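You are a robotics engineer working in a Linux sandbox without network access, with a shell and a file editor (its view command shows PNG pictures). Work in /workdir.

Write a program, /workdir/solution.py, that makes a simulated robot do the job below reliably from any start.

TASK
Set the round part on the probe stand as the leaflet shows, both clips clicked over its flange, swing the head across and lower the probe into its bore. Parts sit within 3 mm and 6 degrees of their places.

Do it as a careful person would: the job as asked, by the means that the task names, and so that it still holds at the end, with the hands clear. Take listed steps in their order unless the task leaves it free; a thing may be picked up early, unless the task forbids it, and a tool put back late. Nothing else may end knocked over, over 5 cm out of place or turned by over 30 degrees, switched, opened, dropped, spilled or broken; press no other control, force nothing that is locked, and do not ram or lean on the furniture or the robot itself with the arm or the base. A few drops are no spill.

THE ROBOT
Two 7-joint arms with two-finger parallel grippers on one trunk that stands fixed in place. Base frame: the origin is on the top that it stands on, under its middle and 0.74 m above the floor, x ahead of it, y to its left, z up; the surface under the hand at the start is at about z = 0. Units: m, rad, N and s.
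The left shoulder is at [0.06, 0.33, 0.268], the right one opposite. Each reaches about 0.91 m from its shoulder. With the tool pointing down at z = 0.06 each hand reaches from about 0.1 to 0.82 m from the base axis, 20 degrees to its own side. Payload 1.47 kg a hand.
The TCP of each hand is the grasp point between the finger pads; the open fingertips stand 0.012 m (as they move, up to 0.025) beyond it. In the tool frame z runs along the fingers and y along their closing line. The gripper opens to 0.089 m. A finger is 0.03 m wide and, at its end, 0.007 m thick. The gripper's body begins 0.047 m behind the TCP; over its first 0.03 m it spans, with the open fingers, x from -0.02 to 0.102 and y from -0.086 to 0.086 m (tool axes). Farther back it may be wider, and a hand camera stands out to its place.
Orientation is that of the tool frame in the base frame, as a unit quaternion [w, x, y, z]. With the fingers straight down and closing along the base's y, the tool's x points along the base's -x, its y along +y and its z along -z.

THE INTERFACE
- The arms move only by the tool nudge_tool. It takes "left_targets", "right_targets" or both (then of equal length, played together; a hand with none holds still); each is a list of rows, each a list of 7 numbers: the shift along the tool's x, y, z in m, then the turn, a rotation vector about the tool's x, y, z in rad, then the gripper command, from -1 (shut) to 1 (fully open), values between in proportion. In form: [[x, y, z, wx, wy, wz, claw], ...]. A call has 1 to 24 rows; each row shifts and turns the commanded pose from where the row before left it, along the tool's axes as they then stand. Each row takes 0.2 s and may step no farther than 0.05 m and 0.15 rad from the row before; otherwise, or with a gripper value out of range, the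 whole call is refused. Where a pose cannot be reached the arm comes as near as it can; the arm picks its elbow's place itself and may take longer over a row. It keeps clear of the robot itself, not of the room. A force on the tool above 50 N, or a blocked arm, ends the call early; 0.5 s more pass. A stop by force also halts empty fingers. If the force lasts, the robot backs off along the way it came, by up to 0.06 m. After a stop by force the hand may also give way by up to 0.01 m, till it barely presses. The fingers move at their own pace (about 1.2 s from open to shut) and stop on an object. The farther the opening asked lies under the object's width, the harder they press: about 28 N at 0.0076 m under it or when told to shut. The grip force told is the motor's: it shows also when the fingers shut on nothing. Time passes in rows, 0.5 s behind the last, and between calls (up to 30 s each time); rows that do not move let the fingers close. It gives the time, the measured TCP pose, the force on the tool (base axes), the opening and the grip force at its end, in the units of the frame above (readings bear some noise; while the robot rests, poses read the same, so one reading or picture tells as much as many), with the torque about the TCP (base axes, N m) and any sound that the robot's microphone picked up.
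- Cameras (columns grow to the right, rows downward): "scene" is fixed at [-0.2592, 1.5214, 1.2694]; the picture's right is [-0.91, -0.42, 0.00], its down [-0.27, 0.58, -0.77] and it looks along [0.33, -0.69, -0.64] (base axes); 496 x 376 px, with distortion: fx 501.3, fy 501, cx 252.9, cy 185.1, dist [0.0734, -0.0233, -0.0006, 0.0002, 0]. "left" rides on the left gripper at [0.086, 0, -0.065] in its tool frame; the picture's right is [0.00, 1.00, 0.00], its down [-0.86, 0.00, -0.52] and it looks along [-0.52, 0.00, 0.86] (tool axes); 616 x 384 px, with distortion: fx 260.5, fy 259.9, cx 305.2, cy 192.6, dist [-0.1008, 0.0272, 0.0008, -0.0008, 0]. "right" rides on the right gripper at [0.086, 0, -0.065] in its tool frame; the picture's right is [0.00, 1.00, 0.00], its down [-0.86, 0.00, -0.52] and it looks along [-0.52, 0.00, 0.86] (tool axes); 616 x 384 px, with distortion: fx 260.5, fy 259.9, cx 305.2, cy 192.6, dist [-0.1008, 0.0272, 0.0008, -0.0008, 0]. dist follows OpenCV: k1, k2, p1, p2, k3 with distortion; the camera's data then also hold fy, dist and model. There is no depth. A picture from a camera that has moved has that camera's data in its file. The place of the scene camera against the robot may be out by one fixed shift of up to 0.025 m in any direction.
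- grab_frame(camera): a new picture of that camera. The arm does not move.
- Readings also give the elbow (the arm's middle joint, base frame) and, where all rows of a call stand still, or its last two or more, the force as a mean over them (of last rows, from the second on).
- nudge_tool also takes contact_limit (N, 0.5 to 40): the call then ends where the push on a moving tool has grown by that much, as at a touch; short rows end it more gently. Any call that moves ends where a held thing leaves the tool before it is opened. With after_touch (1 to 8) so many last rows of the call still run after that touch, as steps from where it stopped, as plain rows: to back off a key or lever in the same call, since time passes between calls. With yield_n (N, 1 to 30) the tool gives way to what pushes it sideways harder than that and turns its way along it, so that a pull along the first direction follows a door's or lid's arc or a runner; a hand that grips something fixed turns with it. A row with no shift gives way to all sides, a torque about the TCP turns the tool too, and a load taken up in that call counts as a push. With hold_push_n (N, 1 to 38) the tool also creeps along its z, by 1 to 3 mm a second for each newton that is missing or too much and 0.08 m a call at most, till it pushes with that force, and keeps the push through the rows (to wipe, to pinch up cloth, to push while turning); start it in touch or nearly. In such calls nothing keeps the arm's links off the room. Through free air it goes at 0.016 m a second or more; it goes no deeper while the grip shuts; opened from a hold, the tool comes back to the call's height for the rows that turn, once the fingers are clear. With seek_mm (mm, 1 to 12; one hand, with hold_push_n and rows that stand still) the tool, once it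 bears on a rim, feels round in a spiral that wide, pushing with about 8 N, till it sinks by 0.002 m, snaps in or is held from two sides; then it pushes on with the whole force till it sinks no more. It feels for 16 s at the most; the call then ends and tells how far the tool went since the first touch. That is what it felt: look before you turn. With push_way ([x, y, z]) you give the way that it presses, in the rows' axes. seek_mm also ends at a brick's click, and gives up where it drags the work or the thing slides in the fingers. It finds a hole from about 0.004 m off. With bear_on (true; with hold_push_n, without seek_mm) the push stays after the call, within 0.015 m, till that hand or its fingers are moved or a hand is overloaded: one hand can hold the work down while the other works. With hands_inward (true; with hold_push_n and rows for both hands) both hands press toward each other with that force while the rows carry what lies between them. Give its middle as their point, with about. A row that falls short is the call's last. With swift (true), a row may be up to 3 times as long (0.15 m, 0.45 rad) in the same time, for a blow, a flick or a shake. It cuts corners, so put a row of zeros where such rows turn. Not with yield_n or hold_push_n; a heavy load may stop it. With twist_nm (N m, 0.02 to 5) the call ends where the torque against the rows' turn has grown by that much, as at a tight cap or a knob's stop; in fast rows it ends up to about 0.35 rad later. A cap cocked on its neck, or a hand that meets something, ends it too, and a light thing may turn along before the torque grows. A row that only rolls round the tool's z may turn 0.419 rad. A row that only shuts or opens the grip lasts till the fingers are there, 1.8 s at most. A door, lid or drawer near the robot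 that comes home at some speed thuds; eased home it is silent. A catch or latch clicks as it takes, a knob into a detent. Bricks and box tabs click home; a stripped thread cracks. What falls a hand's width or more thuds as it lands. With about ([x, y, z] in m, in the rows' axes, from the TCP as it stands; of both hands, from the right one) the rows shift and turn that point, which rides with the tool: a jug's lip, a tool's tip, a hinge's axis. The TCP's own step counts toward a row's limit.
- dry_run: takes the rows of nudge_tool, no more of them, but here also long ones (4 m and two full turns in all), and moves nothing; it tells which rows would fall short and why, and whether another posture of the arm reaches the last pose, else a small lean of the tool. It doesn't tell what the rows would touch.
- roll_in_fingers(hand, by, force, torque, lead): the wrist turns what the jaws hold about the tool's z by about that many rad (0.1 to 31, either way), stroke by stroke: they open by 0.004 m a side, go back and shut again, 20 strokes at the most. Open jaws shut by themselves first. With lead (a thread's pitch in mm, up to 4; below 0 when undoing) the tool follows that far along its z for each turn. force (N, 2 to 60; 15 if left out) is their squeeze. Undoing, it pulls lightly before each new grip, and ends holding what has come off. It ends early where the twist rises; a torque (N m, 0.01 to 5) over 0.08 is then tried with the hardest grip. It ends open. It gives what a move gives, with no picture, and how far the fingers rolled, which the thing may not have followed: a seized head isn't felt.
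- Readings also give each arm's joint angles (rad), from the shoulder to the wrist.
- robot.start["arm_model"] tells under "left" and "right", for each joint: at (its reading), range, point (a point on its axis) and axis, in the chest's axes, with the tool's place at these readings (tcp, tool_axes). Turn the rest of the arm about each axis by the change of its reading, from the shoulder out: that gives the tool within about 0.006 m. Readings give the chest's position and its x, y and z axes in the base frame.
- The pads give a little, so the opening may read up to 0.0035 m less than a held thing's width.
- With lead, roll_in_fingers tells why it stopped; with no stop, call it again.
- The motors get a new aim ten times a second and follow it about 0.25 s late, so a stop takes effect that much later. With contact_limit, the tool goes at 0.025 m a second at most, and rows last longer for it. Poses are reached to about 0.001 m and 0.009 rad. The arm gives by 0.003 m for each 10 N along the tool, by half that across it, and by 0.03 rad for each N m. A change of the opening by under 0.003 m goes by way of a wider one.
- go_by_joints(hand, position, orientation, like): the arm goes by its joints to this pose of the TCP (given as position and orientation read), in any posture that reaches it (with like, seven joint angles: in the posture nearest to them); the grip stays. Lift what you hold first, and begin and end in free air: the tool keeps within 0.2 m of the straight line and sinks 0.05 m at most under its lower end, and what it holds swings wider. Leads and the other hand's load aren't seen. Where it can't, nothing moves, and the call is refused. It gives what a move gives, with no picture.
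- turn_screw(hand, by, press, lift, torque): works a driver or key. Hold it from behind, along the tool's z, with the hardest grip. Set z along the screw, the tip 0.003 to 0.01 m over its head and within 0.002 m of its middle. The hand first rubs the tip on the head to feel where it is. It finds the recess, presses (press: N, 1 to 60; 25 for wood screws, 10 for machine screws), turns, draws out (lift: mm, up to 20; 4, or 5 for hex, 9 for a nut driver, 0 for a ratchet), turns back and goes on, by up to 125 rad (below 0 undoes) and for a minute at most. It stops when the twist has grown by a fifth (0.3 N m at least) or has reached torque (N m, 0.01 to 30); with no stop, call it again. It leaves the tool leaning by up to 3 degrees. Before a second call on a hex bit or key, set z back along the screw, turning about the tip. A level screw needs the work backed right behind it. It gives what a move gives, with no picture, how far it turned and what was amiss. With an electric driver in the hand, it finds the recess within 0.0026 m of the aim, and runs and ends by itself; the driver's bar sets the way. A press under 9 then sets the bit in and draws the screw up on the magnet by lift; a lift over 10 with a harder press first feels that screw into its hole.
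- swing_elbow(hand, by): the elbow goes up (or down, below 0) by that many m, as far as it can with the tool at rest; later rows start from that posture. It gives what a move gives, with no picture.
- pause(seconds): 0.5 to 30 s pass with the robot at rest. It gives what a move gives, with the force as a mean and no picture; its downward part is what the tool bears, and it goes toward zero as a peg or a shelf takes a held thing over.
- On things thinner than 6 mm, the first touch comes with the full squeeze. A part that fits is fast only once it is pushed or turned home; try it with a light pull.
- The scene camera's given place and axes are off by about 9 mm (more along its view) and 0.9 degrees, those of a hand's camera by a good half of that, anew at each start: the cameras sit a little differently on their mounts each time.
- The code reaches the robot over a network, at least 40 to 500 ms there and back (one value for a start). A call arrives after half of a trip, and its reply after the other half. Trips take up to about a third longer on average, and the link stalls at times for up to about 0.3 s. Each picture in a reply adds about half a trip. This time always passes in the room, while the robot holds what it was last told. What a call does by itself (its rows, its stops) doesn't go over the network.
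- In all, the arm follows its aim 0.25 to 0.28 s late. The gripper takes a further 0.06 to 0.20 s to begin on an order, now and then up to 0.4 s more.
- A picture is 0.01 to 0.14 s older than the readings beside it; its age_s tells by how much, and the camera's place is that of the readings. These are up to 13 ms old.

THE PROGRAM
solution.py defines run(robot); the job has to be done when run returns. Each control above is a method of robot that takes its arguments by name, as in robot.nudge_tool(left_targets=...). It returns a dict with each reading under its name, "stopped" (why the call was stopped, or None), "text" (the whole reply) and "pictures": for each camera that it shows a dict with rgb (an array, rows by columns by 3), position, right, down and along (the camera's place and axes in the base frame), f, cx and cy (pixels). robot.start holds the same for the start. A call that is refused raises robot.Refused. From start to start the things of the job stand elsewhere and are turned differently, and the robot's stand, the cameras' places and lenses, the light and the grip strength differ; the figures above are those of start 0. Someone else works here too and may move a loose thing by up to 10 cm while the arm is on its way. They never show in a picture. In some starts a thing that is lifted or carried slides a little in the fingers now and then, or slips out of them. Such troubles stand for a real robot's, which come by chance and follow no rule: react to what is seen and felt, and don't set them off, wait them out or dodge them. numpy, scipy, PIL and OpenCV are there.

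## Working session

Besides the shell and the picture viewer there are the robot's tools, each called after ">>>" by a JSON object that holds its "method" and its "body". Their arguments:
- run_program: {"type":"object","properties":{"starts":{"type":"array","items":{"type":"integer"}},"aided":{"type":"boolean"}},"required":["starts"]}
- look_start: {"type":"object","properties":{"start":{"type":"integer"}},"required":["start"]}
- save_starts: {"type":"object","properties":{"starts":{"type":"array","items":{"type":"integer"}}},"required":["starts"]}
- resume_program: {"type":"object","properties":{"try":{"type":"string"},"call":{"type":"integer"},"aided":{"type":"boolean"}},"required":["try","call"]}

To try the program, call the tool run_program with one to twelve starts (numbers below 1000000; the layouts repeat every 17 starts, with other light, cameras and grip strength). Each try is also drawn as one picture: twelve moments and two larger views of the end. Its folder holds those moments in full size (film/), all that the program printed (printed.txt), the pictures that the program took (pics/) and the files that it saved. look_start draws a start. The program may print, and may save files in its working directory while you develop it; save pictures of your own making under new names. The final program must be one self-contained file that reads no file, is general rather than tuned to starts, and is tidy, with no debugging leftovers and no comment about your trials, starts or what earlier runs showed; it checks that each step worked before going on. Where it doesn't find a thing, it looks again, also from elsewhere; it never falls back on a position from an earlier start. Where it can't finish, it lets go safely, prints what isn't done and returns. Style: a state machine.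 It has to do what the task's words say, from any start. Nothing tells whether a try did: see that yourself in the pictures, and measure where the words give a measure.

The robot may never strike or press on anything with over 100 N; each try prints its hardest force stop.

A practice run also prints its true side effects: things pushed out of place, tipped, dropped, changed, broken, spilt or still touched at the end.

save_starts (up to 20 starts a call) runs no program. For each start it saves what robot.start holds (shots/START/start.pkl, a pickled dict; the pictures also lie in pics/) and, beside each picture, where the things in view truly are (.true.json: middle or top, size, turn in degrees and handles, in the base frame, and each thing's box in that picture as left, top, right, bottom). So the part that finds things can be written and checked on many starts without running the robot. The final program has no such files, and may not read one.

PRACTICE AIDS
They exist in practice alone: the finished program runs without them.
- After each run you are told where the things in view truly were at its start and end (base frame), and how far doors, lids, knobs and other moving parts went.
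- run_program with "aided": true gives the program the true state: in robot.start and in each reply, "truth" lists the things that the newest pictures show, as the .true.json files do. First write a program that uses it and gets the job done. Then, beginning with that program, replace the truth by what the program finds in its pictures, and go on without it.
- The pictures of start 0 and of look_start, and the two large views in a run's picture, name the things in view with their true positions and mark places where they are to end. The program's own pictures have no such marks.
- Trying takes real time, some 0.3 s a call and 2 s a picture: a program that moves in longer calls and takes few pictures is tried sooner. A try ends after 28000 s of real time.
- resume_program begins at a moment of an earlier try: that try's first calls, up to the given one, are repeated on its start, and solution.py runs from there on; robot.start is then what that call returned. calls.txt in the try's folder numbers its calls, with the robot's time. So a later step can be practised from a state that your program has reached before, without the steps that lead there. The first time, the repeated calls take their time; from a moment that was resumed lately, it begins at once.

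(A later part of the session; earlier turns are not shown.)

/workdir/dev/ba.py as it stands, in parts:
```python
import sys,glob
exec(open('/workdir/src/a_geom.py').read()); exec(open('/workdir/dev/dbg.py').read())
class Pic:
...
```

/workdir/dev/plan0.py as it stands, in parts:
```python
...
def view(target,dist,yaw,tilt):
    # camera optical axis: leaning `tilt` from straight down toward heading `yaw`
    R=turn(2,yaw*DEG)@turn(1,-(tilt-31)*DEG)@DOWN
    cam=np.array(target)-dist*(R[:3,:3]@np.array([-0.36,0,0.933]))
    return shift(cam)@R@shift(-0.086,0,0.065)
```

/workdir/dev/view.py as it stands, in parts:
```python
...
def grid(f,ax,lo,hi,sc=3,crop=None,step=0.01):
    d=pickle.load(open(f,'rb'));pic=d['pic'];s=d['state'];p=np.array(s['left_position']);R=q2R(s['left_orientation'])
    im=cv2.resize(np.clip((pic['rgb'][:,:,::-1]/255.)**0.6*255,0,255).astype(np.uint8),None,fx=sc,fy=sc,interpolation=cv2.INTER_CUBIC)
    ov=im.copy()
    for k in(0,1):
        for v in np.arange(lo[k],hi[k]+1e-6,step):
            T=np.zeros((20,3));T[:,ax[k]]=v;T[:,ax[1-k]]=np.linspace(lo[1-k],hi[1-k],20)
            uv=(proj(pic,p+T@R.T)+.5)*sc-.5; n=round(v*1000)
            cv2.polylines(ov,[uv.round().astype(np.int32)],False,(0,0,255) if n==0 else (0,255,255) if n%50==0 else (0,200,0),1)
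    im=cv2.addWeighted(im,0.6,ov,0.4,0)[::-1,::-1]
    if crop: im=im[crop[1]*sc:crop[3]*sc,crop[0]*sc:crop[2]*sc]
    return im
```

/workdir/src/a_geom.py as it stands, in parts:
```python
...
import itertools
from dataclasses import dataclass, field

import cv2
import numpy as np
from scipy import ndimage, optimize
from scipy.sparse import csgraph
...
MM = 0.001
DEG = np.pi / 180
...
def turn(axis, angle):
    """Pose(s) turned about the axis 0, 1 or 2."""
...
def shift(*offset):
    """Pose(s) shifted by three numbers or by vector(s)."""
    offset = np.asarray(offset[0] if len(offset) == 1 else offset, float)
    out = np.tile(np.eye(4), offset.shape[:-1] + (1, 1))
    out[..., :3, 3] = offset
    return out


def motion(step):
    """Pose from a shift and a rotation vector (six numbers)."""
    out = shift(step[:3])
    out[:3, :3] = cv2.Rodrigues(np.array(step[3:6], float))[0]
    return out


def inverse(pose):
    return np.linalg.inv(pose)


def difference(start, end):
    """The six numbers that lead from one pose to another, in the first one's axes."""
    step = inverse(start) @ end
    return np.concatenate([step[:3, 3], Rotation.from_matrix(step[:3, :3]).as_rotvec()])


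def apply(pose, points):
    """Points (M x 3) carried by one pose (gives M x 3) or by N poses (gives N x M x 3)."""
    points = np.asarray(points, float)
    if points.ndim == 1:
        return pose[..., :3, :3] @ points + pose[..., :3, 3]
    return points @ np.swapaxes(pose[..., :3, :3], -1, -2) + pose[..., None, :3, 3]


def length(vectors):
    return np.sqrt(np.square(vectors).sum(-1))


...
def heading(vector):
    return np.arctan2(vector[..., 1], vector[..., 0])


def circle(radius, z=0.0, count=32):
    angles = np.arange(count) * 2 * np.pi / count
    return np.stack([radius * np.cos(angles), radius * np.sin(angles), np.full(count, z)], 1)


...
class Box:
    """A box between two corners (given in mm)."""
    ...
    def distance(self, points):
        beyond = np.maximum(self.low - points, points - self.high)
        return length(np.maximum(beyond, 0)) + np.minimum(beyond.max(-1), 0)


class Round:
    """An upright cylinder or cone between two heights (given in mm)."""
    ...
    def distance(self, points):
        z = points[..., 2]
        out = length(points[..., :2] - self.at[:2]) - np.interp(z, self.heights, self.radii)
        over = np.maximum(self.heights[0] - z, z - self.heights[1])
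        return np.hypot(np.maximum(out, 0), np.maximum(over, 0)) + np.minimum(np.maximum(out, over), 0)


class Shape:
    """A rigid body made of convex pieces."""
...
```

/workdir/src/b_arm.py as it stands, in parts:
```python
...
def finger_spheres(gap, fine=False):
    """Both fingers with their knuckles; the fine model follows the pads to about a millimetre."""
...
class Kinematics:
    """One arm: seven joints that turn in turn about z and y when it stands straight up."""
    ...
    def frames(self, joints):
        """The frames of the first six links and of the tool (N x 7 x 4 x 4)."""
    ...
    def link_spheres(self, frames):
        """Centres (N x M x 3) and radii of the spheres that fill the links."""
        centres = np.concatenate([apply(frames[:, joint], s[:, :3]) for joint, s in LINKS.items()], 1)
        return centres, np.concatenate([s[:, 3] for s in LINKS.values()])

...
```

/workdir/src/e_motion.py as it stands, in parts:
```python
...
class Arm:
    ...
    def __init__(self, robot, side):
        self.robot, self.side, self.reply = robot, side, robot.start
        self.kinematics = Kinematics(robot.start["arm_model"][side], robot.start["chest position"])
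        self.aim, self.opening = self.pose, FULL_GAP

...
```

```bash
cd /workdir && python - <<'E'
s=open('src/a_geom.py').read()
old=s[s.index('def motion(step):'):s.index('def inverse')]
new='''def motion(step):
    """Pose(s) from six numbers: a shift and a rotation vector."""
    step = np.array(step, float)
    out = shift(step[..., :3])
    out[..., :3, :3] = Rotation.from_rotvec(step[..., 3:].reshape(-1, 3)).as_matrix().reshape(step.shape[:-1] + (3, 3))
    return out


'''
s=s.replace(old,new)
s=s.replace('''def circle(radius''','''def ramp(values, zero, one):
    return np.clip((values - zero) / (one - zero), 0, 1)


def circle(radius''')
s=s.replace("from dataclasses import dataclass, field","from dataclasses import dataclass\nfrom functools import cached_property")
s=s.replace("from scipy import ndimage, optimize","from scipy import ndimage")
open('src/a_geom.py','w').write(s)
E
cat > src/c_things.py <<'E'


# ---------------------------------------------------------------- the things of the job

@dataclass(eq=False)
class Kind:
    """What a thing of the job looks like and where the fingers take it.  Its z axis is its own upright."""
    name: str
    shape: Shape
    hint: dict              # colour: points round the anchor that show it, however the thing is turned
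    samples: dict           # colour: points of the thing's own frame that show it
    marks: tuple = ()       # flat circles that show from above
    anchor: float = 0.0     # height of a point on the axis; things that may lie any way have one
    waist: Round = None     # the piece that the fingers take
    wing: Shape = None      # what stands out beyond the waist
    is_round: bool = False


@dataclass(eq=False)
class Thing:
    kind: Kind
    pose: np.ndarray

    @property
    def middle(self):
        return apply(self.pose, self.kind.shape.middle)


def rings(*rows):
    """Points on circles given as (radius in mm, height in mm, count)."""
    return np.vstack([circle(radius * MM, z * MM, count) for radius, z, count in rows])


def lattice(xs, ys, zs):
    return np.array(list(itertools.product(xs, ys, zs))) * MM


def mark(radius, z, colour, at=(0, 0)):
    return Round((z, z), radius, colour, at)


STAGE_TOP, RECESS_FLOOR, PEG_LENGTH = 0.040, 0.035, 0.012
PIN_HOLES = ((35.6, 0), (-25.2, 25.2), (-25.2, -25.2))
SOCKETS = ((0, 50), (0, -50))
HOLDER_HOLES = ((-29.5, -46), (-29.5, 0), (-29.5, 46), (36.4, -30), (36.4, 30))

STAND = Kind(
    "stand",
    Shape(Box((-54, -66, 20), (54, 66, 40)), Box((-67, -76, 0), (80, 76, 20)), Box((80, -68, 0), (110, 68, 20)),
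          Box((110, -55, 0), (140, 55, 20)), Box((140, -42, 0), (166, 42, 20)), Round((20, 36), 32, at=(122, 0)),
          Round((36, 237), 24, at=(122, 0)), Round((113, 128), 30, at=(122, 0))),
    hint={"pale": rings((13, 35, 8)), "slate": rings((42, 40, 12))},
    samples={"pale": np.vstack([rings((18, 35, 8)), lattice([72], [-62, -35, 35, 62], [20])]),
             "slate": np.vstack([lattice([-48, 48], [-45, -20, 20, 45], [40]), lattice([-25, 25], [-60, 60], [40])]),
             "dark": np.array([(*at, 40) for at in PIN_HOLES + SOCKETS]) * MM},
    marks=(mark(22, 34.8, "pale"), mark(27, 40, "dark"), *(mark(4.6, 40, "dark", at) for at in PIN_HOLES),
           *(mark(6.65, 40, "pale", at) for at in SOCKETS), *(mark(4.4, 40, "dark", at) for at in SOCKETS),
           *(mark(3, 40, "pale", at) for at in itertools.product((-45, 45), (-57, 57)))))

COLUMN = shift(0.122, 0, 0)
HEAD = Kind(
    "head",
    Shape(Box((-27, -27, 176), (27, 27, 228)), Box((-13, 25, 186), (13, 100, 218)),
          Box((-68, 96, 175), (22, 148, 226)), Round((137, 176), 25, at=(-42, 122)),
          Round((135, 176), 9, at=(0, 122)), Round((112, 135), 3, at=(0, 122)), Round((226, 256), 15, at=(0, 122))),
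    hint={}, samples={})

HOLDER = Kind(
    "holder", Shape(Box((-52, -65, 0), (52, 65, 20), "dark")),
    hint={"dark": rings((20, 20, 6), (45, 20, 12)), "table": rings((95, 0, 12))},
    samples={"dark": lattice([-47, 0, 47], [-60, -20, 20, 60], [20]),
             "table": np.vstack([lattice([-60, 60], [-45, 0, 45], [10]), lattice([-35, 0, 35], [-73, 73], [10])]),
             "pit": np.array([(*at, 20) for at in HOLDER_HOLES]) * MM},
    marks=tuple(mark(5, 20, "dark", at) for at in HOLDER_HOLES))

GLASS_RING = Round((0, 14), 26, "dark")
GLASS_LOOK = {"dark": rings((24.2, 13, 16)), "glass": rings((8, 14, 4), (17, 14, 8)), "light": rings((36, 7, 8))}
GLASS = Kind("glass insert", Shape(GLASS_RING), GLASS_LOOK, GLASS_LOOK, marks=(mark(22.3, 14, "light"),),
             waist=GLASS_RING, is_round=True)

FLANGE, BOSS = Round((0, 8), 29, "pale"), Round((8, 24), 18.3, "pale")
PART_LOOK = {"pale": rings((25.5, 8, 12), (14, 24, 8)), "table": rings((37, 4, 12)), "pit": rings((0, 22, 1))}
PART = Kind("round part", Shape(FLANGE, BOSS), PART_LOOK, PART_LOOK, marks=(mark(10, 24, "dark"),),
            waist=BOSS, wing=Shape(FLANGE), is_round=True)

PIN_BODY = Round((12, 30), 6, "brass")
PIN = Kind("centring pin", Shape(Round((0, 12), 4, "brass"), PIN_BODY, Round((30, 37), (6, 3.5), "brass")),
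           hint={"brass": rings((0, 0, 1))},
           samples={"brass": rings((2.5, 1.5, 4), (2.5, 7, 3), (4.5, 14, 5), (4.5, 21, 5), (4.5, 29, 5), (2, 35.5, 4))},
           anchor=0.021, waist=PIN_BODY, is_round=True)

TONGUE, CAP = Box((-6, -6, 30), (27, 6, 33), "red"), Round((33, 48), 8, "red")
CLIP = Kind("clip", Shape(Round((0, 12), 4, "steel"), Round((12, 30), 6.25, "steel"), TONGUE, CAP),
            hint={"red": rings((0, 0, 1))},
            samples={"red": np.vstack([rings((6.5, 35, 6), (6.5, 46.5, 6)), lattice([13, 19, 25], [-4.5, 4.5], [31.5])]),
                     "other": rings((2.5, 1.5, 3), (2.5, 7, 3), (4.5, 14, 4), (4.5, 22, 4))},
            anchor=0.040, waist=CAP, wing=Shape(TONGUE))
E
cat > src/f_vision.py <<'E'


# ---------------------------------------------------------------- seeing

class Camera:
    """A hand camera: its lens, how it truly sits on its mount, and how the table looks to it."""

    def __init__(self, data):
        self.focal, self.centre = np.array([data["f"], data["fy"]]), np.array([data["cx"], data["cy"]])
        self.distortion = np.array(data["dist"])
        self.size = np.array(data["rgb"].shape[1::-1])
        self.correction = np.eye(4)
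        self.gains, self.table_green = np.ones(3), 0.055
        coarse = np.moveaxis(np.indices(self.size // 4)[:, :, :].T, 0, 0) * 4 + 1.5
        flat = cv2.undistortPoints(((coarse - self.centre) / self.focal).reshape(-1, 1, 2), np.eye(3), self.distortion)
        rays = np.dstack([flat.reshape(coarse.shape), np.ones(coarse.shape[:2])])
        self.rays = rays / length(rays)[..., None]

    def project(self, points):
        """Pixels of points in the camera's own axes."""
        depth = np.maximum(points[..., 2], 1e-3)
        x, y = (points[..., 0] / depth).clip(-3, 3), (points[..., 1] / depth).clip(-3, 3)
        k1, k2, p1, p2, k3 = self.distortion
        square = x * x + y * y
        scale = np.where(points[..., 2] > 1e-3, 1 + square * (k1 + square * (k2 + square * k3)), 1e3)
        bent = [x * scale + 2 * p1 * x * y + p2 * (square + 2 * x * x),
                y * scale + 2 * p2 * x * y + p1 * (square + 2 * y * y)]
        return np.stack(bent, -1) * self.focal + self.centre

    def learn_table(self, pictures):
        """Take the greenest of the common colours for the table, and balance the colours on it."""
        rgb = np.vstack([cv2.GaussianBlur(p.rgb, (0, 0), 1.5)[::3, ::3].reshape(-1, 3) for p in pictures])
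        red, green, blue = np.log(rgb[(rgb.min(1) > 40) & (rgb.max(1) < 245)]).T
        tint = np.stack([green - (red + blue) / 2, red - blue], 1)
        counts, greens, warmths = np.histogram2d(*tint.T, (np.arange(-0.2, 0.3, 0.004), np.arange(-0.6, 0.6, 0.008)))
        counts = ndimage.gaussian_filter(counts, 2)
        peaks = np.argwhere((counts == ndimage.maximum_filter(counts, 7)) & (counts > 0.25 * counts.max()))
        peak = np.array([greens[peaks[-1, 0]], warmths[peaks[-1, 1]]])
        greenness, warmth = np.median(tint[(np.abs(tint - peak) < (0.02, 0.05)).all(1)], 0)
        self.gains = np.exp([-warmth / 2, -greenness, warmth / 2]).astype(np.float32)
        self.table_green = float(np.clip(greenness - np.median(tint[tint[:, 0] < greenness - 0.03, 0]), 0.04, 0.08))


class Picture:
    """A picture with the camera's place; what the robot's own spheres cover counts as unseen."""

    def __init__(self, camera, data, blockers):
        self.camera, self.rgb = camera, data["rgb"].astype(np.float32)
        self.stated = shift(data["position"])
        self.stated[:3, :3] = Rotation.from_matrix(np.stack([data["right"], data["down"], data["along"]], 1)).as_matrix()
        centres = apply(inverse(self.pose), blockers[:, :3])
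        tangents = np.sqrt(np.maximum(np.square(centres).sum(1) - np.square(blockers[:, 3] + 2 * MM), 1e-6))
        self.open = ~(camera.rays @ centres.T > tangents).any(2)
        self.open[[0, -1]] = self.open[:, [0, -1]] = False

    @property
    def pose(self):
        return self.stated @ self.camera.correction

    @property
    def eye(self):
        return self.pose[:3, 3]

    def project(self, points):
        return self.camera.project(apply(inverse(self.pose), points))

    def shows(self, pixels):
        column, row = np.moveaxis((pixels.clip(0, self.camera.size - 1) / 4).astype(int), -1, 0)
        return self.open[row, column]

    @cached_property
    def channels(self):
        """Brightness (1 on the table), greenness (0 on grey things, 1 on the table), warmth and redness."""
        rgb = cv2.GaussianBlur(self.rgb, (0, 0), 0.6) * self.camera.gains
        red, green, blue = np.moveaxis(rgb, -1, 0)
        bright = (red + green + blue) / 3 + 3
        greenness = cv2.GaussianBlur(green - (red + blue) / 2, (0, 0), 1.0) / self.camera.table_green + bright
        is_table = (np.abs(greenness / bright - 1) < 0.4) & (np.abs(red - blue) < 0.06 * bright) & (bright > 50)
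        level = np.percentile(bright[is_table], 60) if is_table.mean() > 0.02 else np.float32(125)
        return bright / level, greenness / level, ((red + green) / 2 - blue) / level, (red - green) / level

    @cached_property
    def colours(self):
        """For each colour, how surely each pixel shows it (0 to 1)."""
        bright, green, warm, red = self.channels
        green, warm, red = green / bright, warm / (bright + 0.1), red / (bright + 0.1)
        plain = ramp(np.abs(warm), 0.3, 0.15)
        table = ramp(green, 0.3, 0.7) * ramp(np.abs(warm), 0.2, 0.1) * ramp(bright, 0.3, 0.45) * ramp(bright, 1.6, 1.4)
        grey = plain * ramp(green, 0.8, 0.4)
        dark = ramp(bright, 0.95, 0.65) * (1 - table) * plain
        maps = {"table": table, "other": 1 - table, "dark": dark, "light": ramp(bright, 0.4, 0.8),
                "pale": grey * ramp(bright, 0.6, 1.0), "slate": grey * ramp(warm, 0.02, -0.03) * ramp(bright, 0.4, 0.6),
                "glass": ramp(green, 0.4, 1.2) * plain,
                "pit": ramp(bright / cv2.medianBlur(cv2.blur(bright, (15, 15)), 3), 0.95, 0.6),
                "brass": ramp(warm, 0.12, 0.5) * ramp(red - 0.7 * warm, 0.12, 0),
                "red": ramp(red, 0.12, 0.55) * ramp(red - warm, -0.1, 0.1)}
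        shown = np.kron(self.open, np.ones((4, 4), bool))
        return {name: np.where(shown, image, 0.3).astype(np.float16) for name, image in maps.items()}

    def colour_at(self, colour, points):
        pixels = (self.project(points) + 0.5).clip(0, self.camera.size - 1).astype(int)
        return self.colours[colour][pixels[..., 1], pixels[..., 0]].astype(np.float32)

    @cached_property
    def contrasts(self):
        """For each colour, an image that drops at the edge of a patch of that colour."""
        bright, green, warm, red = self.channels
        return {"brass": warm, "red": red, "steel": -0.4 * green, "pale": bright - 0.3 * green,
                "light": bright, "dark": -bright}

    def outline(self, kind, pose):
        """Points along the thing's silhouette and marks: colour, points in its frame, pixels, outward normals, size."""
        pieces = [piece for piece in kind.shape.pieces if piece.colour]
        marks = [m for m in kind.marks if apply(inverse(pose), self.eye)[2] > m.heights[0]]
        hulls = []
        for piece in pieces + marks:
            pixels = self.project(apply(pose, piece.vertices))
            order = cv2.convexHull(pixels.astype(np.float32), returnPoints=False).ravel()
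            sides = np.roll(pixels[order], -1, 0) - pixels[order]
            hulls.append((piece, order, pixels[order], sides[:, ::-1] * [1, -1] / (length(sides)[:, None] + 1e-9)))
        for index, (piece, order, corners, normals) in enumerate(hulls):
            run = np.concatenate([[0], np.cumsum(length(np.roll(corners, -1, 0) - corners))])
            if not 8 < run[-1] < 3000:
                continue
            where = np.interp(np.linspace(0, run[-1], int(np.clip(run[-1] / 2.5, 12, 70)), endpoint=False),
                              run, np.arange(len(run)))
            side, part = where.astype(int), (where % 1)[:, None]
            points = piece.vertices[order[side]] * (1 - part) + piece.vertices[np.roll(order, -1)[side]] * part
            pixels = self.project(apply(pose, points))
            keep = self.shows(pixels)
            for other, _, other_corners, other_normals in hulls[:len(pieces) * (index < len(pieces))]:
                if other is not piece:
                    beyond = (pixels + 1.5 * normals[side])[:, None] - other_corners
                    keep &= (beyond * other_normals).sum(-1).max(1) > 0.5
            if keep.any():
                yield piece.colour, points[keep], pixels[keep], normals[side][keep], run[-1] / np.pi

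    def edges(self, kind, pose, reach):
        """Outline points, their normals, the pixels where edges show within reach, and whether one does."""
        offsets = np.arange(-reach - 1.25, reach + 1.3, 0.5)
        found = [(np.zeros((0, 3)), np.zeros((0, 2)), np.zeros((0, 2)), np.zeros(0, bool))]
        for colour, points, pixels, normals, size in self.outline(kind, pose):
            if reach > 3 and size < 2 * reach:
                continue
            across = (pixels[:, None] + offsets[:, None] * normals[:, None]).astype(np.float32)
            profile = cv2.remap(self.contrasts[colour], across, None, cv2.INTER_CUBIC)
            drop, at = profile[:, :-3] - profile[:, 3:], offsets[:-3] + 0.75
            best = (drop / (1 + 0.5 * (at / reach) ** 2))[:, 1:-1].argmax(1) + 1
            before, top, after = (drop[np.arange(len(drop)), best + k] for k in (-1, 0, 1))
            bend = np.minimum(before + after - 2 * top, -1e-6)
            offset = at[best] + 0.25 * ((before - after) / bend).clip(-2, 2)
            found.append((points, normals, pixels + offset[:, None] * normals, (top > 0.045) & (np.abs(offset) < reach)))
        return [np.concatenate(column) for column in zip(*found)]

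    def support(self, kind, pose, within=1.0):
        """The share of the thing's outline along which the picture shows an edge."""
        points, normals, seen, shown = self.edges(kind, pose, 2.5)
        off = ((self.project(apply(pose, points)) - seen) * normals).sum(1)
        return (shown / (1 + (off / within) ** 4)).sum() / max(len(points), 25)


def likeness(samples, poses, pictures):
    """How well the colours fit (0 to 1), for each picture and pose."""
    return np.array([np.mean([picture.colour_at(colour, apply(poses, points)).mean(-1)
                              for colour, points in samples.items()], 0) for picture in pictures])


def agreed_likeness(samples, poses, pictures):
    """The likeness in the three pictures that fit best: the others may have something in the way."""
    return np.sort(likeness(samples, poses, pictures), 0)[-3:].mean(0)


def looseness(kind):
    """How far a first guess of a pose may be off, along and about each of the thing's axes."""
    lean = 8 * DEG if kind.waist else 0.05 * DEG
    return np.array([4 * MM, 4 * MM, 4 * MM if kind.waist else 1 * MM, lean, lean, 0 if kind.is_round else 8 * DEG])


def fit(kind, pose, pictures, reaches=(3, 2, 1.5), play=None, calibrate=False):
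    """Move a pose until its outline lies on the pictures' edges; the camera's mount may be fitted along."""
    camera = pictures[0].camera
    play = np.concatenate([looseness(kind) if play is None else play, np.repeat([4 * MM, 0.5 * DEG], 3) * calibrate])
    about, trials = shift(0, 0, kind.anchor), np.vstack([np.zeros(12), np.diag(play) * 0.01])
    for reach in reaches:
        rows = []
        for picture in pictures:
            points, normals, seen, shown = picture.edges(kind, pose, reach)
            views = inverse(picture.pose @ motion(trials[:, 6:])) @ pose @ about @ motion(trials[:, :6]) @ inverse(about)
            rows.append(((camera.project(apply(views, points[shown])) - seen[shown]) * normals[shown]).sum(-1))
        off = np.hstack(rows)
        slopes, step = (off[1:] - off[0]) / 0.01, np.zeros(12)
        for scale in reach * np.array([1, 0.7, 0.5, 0.35, 0.3, 0.3]):
            weighted = slopes / (1 + ((off[0] + step @ slopes) / scale) ** 2)
            step = -np.linalg.solve(weighted @ slopes.T + 2 * np.eye(12), weighted @ off[0])
        pose = pose @ about @ motion((step * play)[:6]) @ inverse(about)
        camera.correction = camera.correction @ motion((step * play)[6:])
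    return pose


def likely_spots(kind, pictures, centre, radius):
    """Places within a circle where the pictures hint at a thing of this kind, the likeliest first."""
    pace = np.clip(kind.shape.reach / 9, 4 * MM, 9 * MM)
    span = np.arange(-radius, radius, pace)
    heights = np.arange(0.007, 0.08, 0.007) if kind.anchor else [0.0]
    spots = np.stack(np.meshgrid(centre[0] + span, centre[1] + span, heights), -1).reshape(-1, 3)
    spots = spots[length(spots[:, :2] - centre[:2]) < radius]
    scores = np.array([np.mean([picture.colour_at(colour, spots[:, None] + points).mean(-1)
                                for colour, points in kind.hint.items()], 0) for picture in pictures])
    scores = np.sort(scores, 0)[-3:].mean(0) + 0.01 * scores.mean(0)
    spots = spots[np.argsort(-scores)[:(scores > 0.55).sum()]]
    while len(spots):
        yield spots[0]
        spots = spots[length(spots - spots[0]) > 0.7 * kind.shape.reach]


def guesses(kind, spot, pictures, random):
    """A few different poses near a spot whose colours fit well."""
    count = 2500 if kind.anchor else 40 if kind.is_round else 800
    poses = shift(spot + random.normal(size=(count, 3)) * 2 * MM * [1, 1, kind.anchor > 0])
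    if kind.anchor:
        poses[:, :3, :3] = Rotation.random(count, random).as_matrix()
    else:
        poses = poses @ turn(2, random.uniform(-np.pi, np.pi, count))
    about = shift(0, 0, kind.anchor)
    corners = kind.shape.vertices[::4]

    def merit(anchored):
        own = anchored.reshape(-1, 4, 4) @ inverse(about)
        sunk = ramp(apply(own, corners)[..., 2].min(1), -2 * MM, -12 * MM)
        return (agreed_likeness(kind.samples, own, pictures) - sunk).reshape(anchored.shape[:-2])

    poses = poses[np.argsort(-merit(poses))[:10]]
    play = looseness(kind) * (np.array([0.6, 0.6, 0.6, 2, 2, 2]) if kind.anchor else np.array([1, 1, 0, 0, 0, 1]))
    for scale in np.geomspace(1, 0.15, 10):
        steps = random.normal(size=(len(poses), 30, 6)) * play * scale * (np.arange(30) > 0)[:, None]
        tried = poses[:, None] @ motion(steps)
        poses = tried[np.arange(len(poses)), merit(tried).argmax(1)]
    poses = poses[np.argsort(-merit(poses))]
    if kind.anchor and kind.is_round:
        poses = np.stack([poses, poses @ turn(0, np.pi) @ shift(0, 0, 5 * MM)], 1).reshape(-1, 4, 4)
    axes, chosen = slice(2, 3) if kind.is_round else slice(0, 3), []
    for pose in poses:
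        if all(np.abs(pose[:3, axes] - other[:3, axes]).max() > 0.5 for other in chosen):
            chosen.append(pose)
    return [pose @ inverse(about) for pose in chosen[:3]]


def find(kind, pictures, centre, radius, most=1):
    """Things of a kind within a circle, each with how well it fits the pictures (0 to 1), the best first."""
    random, found = np.random.default_rng(0), []
    for spot in itertools.islice(likely_spots(kind, pictures, centre, radius), 2 * most + 3):
        if any(kind.shape.distance(thing.pose, spot[None], 0.1)[0] < 4 * MM for _, thing in found):
            continue
        fits = []
        for pose in guesses(kind, spot, pictures, random):
            scores = likeness(kind.samples, pose[None], pictures)[:, 0]
            views = [pictures[k] for k in np.argsort(-scores)[:4] if scores[k] > max(0.55, 0.75 * scores.max())]
            if len(views) >= 2:
                pose = fit(kind, pose, views)
                support = np.sort([view.support(kind, pose) for view in views])[-3:].mean()
                fits.append((support * agreed_likeness(kind.samples, pose[None], views)[0], Thing(kind, pose)))
        found += sorted(fits, key=lambda pair: -pair[0])[:1]
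    return sorted(found, key=lambda pair: -pair[0])
E
sed -i 's/coarse = np.moveaxis(np.indices(self.size \/\/ 4)\[:, :, :\].T, 0, 0) \* 4 + 1.5/coarse = np.indices(self.size \/\/ 4).T * 4 + 1.5/' src/f_vision.py
cat > dev/load.py <<'E'
import glob,pickle,time,sys
for _f in sorted(glob.glob('/workdir/src/*.py')): exec(compile(open(_f).read(),_f,'exec'))
np.set_printoptions(precision=3,suppress=True,linewidth=190)
_S=pickle.load(open('/workdir/shots/0/start.pkl','rb'))
KIN=Kinematics(_S['arm_model']['left'],_S['chest position'])
def load(files,camera=None):
    out=[]
    for f in files:
        d=pickle.load(open(f,'rb')); st=d['state']; camera=camera or Camera(d['pic'])
        T=shift(st['left_position']); T[:3,:3]=Rotation.from_quat(np.roll(st['left_orientation'],-1)).as_matrix()
        fs=finger_spheres(st['left_finger_gap']); c,r=KIN.link_spheres(KIN.frames(np.array(st['left_joint angles'])))
        p=Picture(camera,d['pic'],np.vstack([np.c_[apply(T,fs[:,:3]),fs[:,3]],np.c_[c[0],r]])); p.name=f.split('/')[-1][:-4]; p.tool=T; p.truth=d.get('truth'); p.state=st; out.append(p)
    return out
def describe(t):
    R=t.pose[:3,:3]; return f"{t.kind.name} mid {(t.middle*1e3).round(1)} tilt {np.arccos(R[2,2].clip(-1,1))/DEG:.1f} axis {heading(R[:,2])/DEG:.0f} x {heading(R[:,0])/DEG:.0f}/{np.arcsin(R[2,0].clip(-1,1))/DEG:.0f}"
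def draw(p,things,scale=2,around=None,half=50):
    im=cv2.resize(p.rgb[:,:,::-1].astype(np.uint8),None,fx=scale,fy=scale,interpolation=cv2.INTER_CUBIC)
    for t in things:
        pts,n,seen,ok=p.edges(t.kind,t.pose,2.5)
        for uv,o in zip(p.project(apply(t.pose,pts)),ok): cv2.circle(im,tuple(((uv+.5)*scale*16-8).astype(int).tolist()),12,(255,255,0) if o else (255,0,255),-1,cv2.LINE_AA,4)
    if around is not None:
        c=((p.project(around).clip(-999,1999)+.5)*scale).astype(int); h=half*scale
        im=cv2.getRectSubPix(im,(2*h,2*h),(float(c[0]),float(c[1])))
    return im
def sheet(ims,n,out='/workdir/pics/a.png'):
    h=max(i.shape[0] for i in ims);w=max(i.shape[1] for i in ims)
    ims=[cv2.copyMakeBorder(i,0,h-i.shape[0],0,w-i.shape[1],0) for i in ims]
    while len(ims)%n: ims.append(ims[0]*0)
    cv2.imwrite(out,np.vstack([np.hstack(ims[i:i+n]) for i in range(0,len(ims),n)]))
E
cat > t.py <<'E'
from dev.load import *
for s in (1,5,8,12):
    P=load(sorted(glob.glob(f'runs/011_start{s}/v*.pkl'))); cam=P[0].camera; cam.learn_table(P); print(s,cam.gains,cam.table_green)
    t=time.time(); F=find(STAND,P,np.array([.25,.4,0]),0.5); print([ (round(q,2),describe(x)) for q,x in F[:2]],time.time()-t)
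    st=F[0][1]; st.pose=fit(STAND,st.pose,P,(6,4,3,2,1.5),calibrate=True); print(describe(st),st.pose[:3,3],difference(np.eye(4),cam.correction)*1e3,[round(p.support(STAND,st.pose),2) for p in P])
    for kind,n in((HOLDER,1),(GLASS,1),(PART,1),(PIN,3),(CLIP,2)):
        t=time.time(); F=find(kind,P,apply(st.pose,[0,-.08,0]),0.36,n)
        for q,x in F[:n+1]: print('  ',round(q,2),describe(x))
        print('     t',round(time.time()-t,1))
E
python t.py
```

```text
1 [1.053 0.943 0.949] 0.05554008483886719
[(np.float64(0.37), 'stand mid [305.5 316.5 125.7] tilt 0.0 axis 98 x -0/0'), (np.float64(0.05), 'stand mid [158.7 690.6 118.7] tilt 0.0 axis -137 x -89/-0')] 1.2432270050048828
stand mid [309.4 321.7 123.4] tilt 0.0 axis 165 x -0/0 [0.26  0.322 0.005] [ 4.829 -0.258 10.08  -7.708 -7.356 -0.056] [np.float64(0.66), np.float64(0.2), np.float64(0.81), np.float64(0.72), np.float64(0.69), np.float64(0.15), np.float64(0.17)]
   0.82 holder mid [224.6 132.2  14.1] tilt 0.0 axis -116 x 30/0
   0.16 holder mid [172.4 568.6  11.4] tilt 0.0 axis -52 x -90/-0
     t 0.5
   0.78 glass insert mid [244.4 475.9  12. ] tilt 1.8 axis 141 x 119/-2
   0.05 glass insert mid [486.7 312.3   4.7] tilt 2.9 axis 18 x -7/-3
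     t 1.2
   0.33 round part mid [407.8 457.2  16. ] tilt 1.2 axis 73 x 119/-1
   0.12 round part mid [316.1 372.   11.1] tilt 12.3 axis 138 x 114/-11
     t 1.3
   0.67 centring pin mid [360.5  27.4  25.2] tilt 6.2 axis 100 x 174/-2
   0.67 centring pin mid [132.1 240.8  34. ] tilt 171.9 axis 115 x 127/8
   0.6 centring pin mid [131.  241.4  23.7] tilt 3.4 axis 72 x -179/1
   0.56 centring pin mid [129.7 217.1  12.2] tilt 142.8 axis -108 x -49/21
     t 1.0
   0.56 clip mid [129.5 113.5  13.2] tilt 91.5 axis 130 x 41/20
   0.36 clip mid [121.1 115.1  11.1] tilt 60.0 axis 82 x 174/4
   0.35 clip mid [174.7 110.7  19.1] tilt 91.6 axis -136 x 140/74
     t 1.5
5 [1.052 0.941 0.95 ] 0.05318284034729004
[(np.float64(0.61), 'stand mid [310.6 320.5 118.5] tilt 0.0 axis -77 x -0/-0'), (np.float64(0.03), 'stand mid [208.1 729.  117.9] tilt 0.0 axis -106 x 0/0')] 1.3323769569396973
stand mid [312.7 316.3 117.5] tilt 0.0 axis -85 x -0/-0 [ 0.263  0.317 -0.001] [  0.909   0.111   1.945  -3.286 -10.472   0.878] [np.float64(0.58), np.float64(0.33), np.float64(0.7), np.float64(0.63), np.float64(0.63), np.float64(0.7), np.float64(0.71)]
   0.83 holder mid [268.3 138.7   8.3] tilt 0.0 axis -101 x 0/0
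   0.17 holder mid [172.1 574.6   9.6] tilt 0.0 axis 2 x -86/-0
     t 0.7
   0.57 glass insert mid [111.8 229.9   5.8] tilt 0.3 axis 152 x -81/0
   0.15 glass insert mid [319.6 536.9   7.1] tilt 7.6 axis 120 x -130/2
     t 1.4
   0.58 round part mid [356.2 494.9  10.7] tilt 0.4 axis -168 x -93/-0
   0.2 round part mid [343.1 366.3  16.3] tilt 11.4 axis 146 x -86/7
     t 1.5
   0.75 centring pin mid [162.8 268.7  22.3] tilt 19.3 axis 75 x -26/4
   0.69 centring pin mid [162.2 266.8  22.4] tilt 26.0 axis 75 x 171/3
   0.65 centring pin mid [417.  162.3  17.5] tilt 4.8 axis 108 x -57/5
   0.62 centring pin mid [ 91.7 105.2   8.4] tilt 112.3 axis -116 x -32/14
     t 1.1
   0.69 clip mid [360.7  87.6   8.5] tilt 92.8 axis -155 x 115/5
   0.66 clip mid [160.6 157.6   6.8] tilt 88.2 axis -29 x -119/-11
   0.61 clip mid [360.2  87.7   7.3] tilt 68.1 axis -163 x 119/-26
     t 1.3
8 [1.022 0.959 0.979] 0.05424833297729492
[(np.float64(0.58), 'stand mid [317.2 613.7 118.2] tilt 0.0 axis -77 x -1/-0')] 0.9852135181427002
stand mid [312.1 618.4 117.7] tilt 0.0 axis -78 x 0/-0 [ 0.263  0.618 -0.001] [ 2.374 -2.298  3.678  0.892  8.527 -9.016] [np.float64(0.79), np.float64(0.75), np.float64(0.78), np.float64(0.78), np.float64(0.78), np.float64(0.82), np.float64(0.76)]
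   0.85 holder mid [267.6 440.8   8.8] tilt 0.0 axis 146 x 0/0
   0.12 holder mid [188.4 827.4  10.1] tilt 0.0 axis -61 x 9/-0
     t 0.4
   0.79 glass insert mid [378.2 482.3   6. ] tilt 1.1 axis 153 x -99/0
   0.06 glass insert mid [382.5 434.2   7.1] tilt 2.9 axis 172 x 4/3
     t 1.2
   0.83 round part mid [166.7 769.3  11.6] tilt 0.6 axis -48 x -134/-0
   0.18 round part mid [322.5 885.4  14.1] tilt 12.0 axis -135 x 117/4
     t 1.2
   0.93 centring pin mid [237.3 523.2  11.5] tilt 50.5 axis -90 x -92/-50
   0.92 centring pin mid [237.3 522.7  11.9] tilt 50.1 axis -89 x -78/-50
   0.89 centring pin mid [270.1 348.7   7.5] tilt 107.1 axis -102 x -69/70
   0.87 centring pin mid [269.9 348.3   7.6] tilt 106.6 axis -102 x -6/-19
     t 1.1
   0.71 clip mid [152.3 651.9   7.8] tilt 86.5 axis -120 x 151/-3
   0.7 clip mid [243.5 329.3   6.8] tilt 88.0 axis 126 x 37/-14
   0.68 clip mid [242.8 329.8   6.7] tilt 89.8 axis 129 x 39/-2
     t 1.3
12 [1.066 0.959 0.938] 0.05394268035888672
[(np.float64(0.59), 'stand mid [306.9 414.3 121.2] tilt 0.0 axis 88 x 0/-0')] 0.938159704208374
stand mid [312.6 418.5 117.3] tilt 0.0 axis 82 x 0/-0 [ 0.263  0.419 -0.001] [-0.418  3.331  6.29  -0.552  8.247  8.645] [np.float64(0.72), np.float64(0.11), np.float64(0.79), np.float64(0.69), np.float64(0.74), np.float64(0.7), np.float64(0.69)]
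   0.88 holder mid [267.9 240.6   8.7] tilt 0.0 axis -108 x -0/0
   0.18 holder mid [173.  676.2   9.8] tilt 0.0 axis 152 x 84/-0
     t 0.7
   0.7 glass insert mid [217.8 529.1   5.7] tilt 1.1 axis 117 x -43/1
   0.09 glass insert mid [333.7 630.7   7.7] tilt 5.5 axis -113 x 19/4
     t 1.1
   0.75 round part mid [ 76.  488.9  10.9] tilt 0.5 axis 5 x 55/-0
   0.12 round part mid [532.3 447.3   9.3] tilt 7.1 axis -112 x 61/7
     t 1.2
   0.8 centring pin mid [476.4 352.4  20.6] tilt 174.1 axis 44 x -141/-6
   0.69 centring pin mid [234.9 133.9  12.3] tilt 54.8 axis 87 x 56/-50
   0.68 centring pin mid [139.2 210.3  20. ] tilt 147.8 axis -114 x 171/10
     t 0.7
   0.7 clip mid [185.6 273.6   7.7] tilt 89.4 axis 130 x 40/3
   0.59 clip mid [184.1 294.2  20. ] tilt 131.8 axis -111 x -5/-17
   0.54 clip mid [144.1 458.5  21.8] tilt 90.7 axis -110 x -179/88
     t 1.2
```

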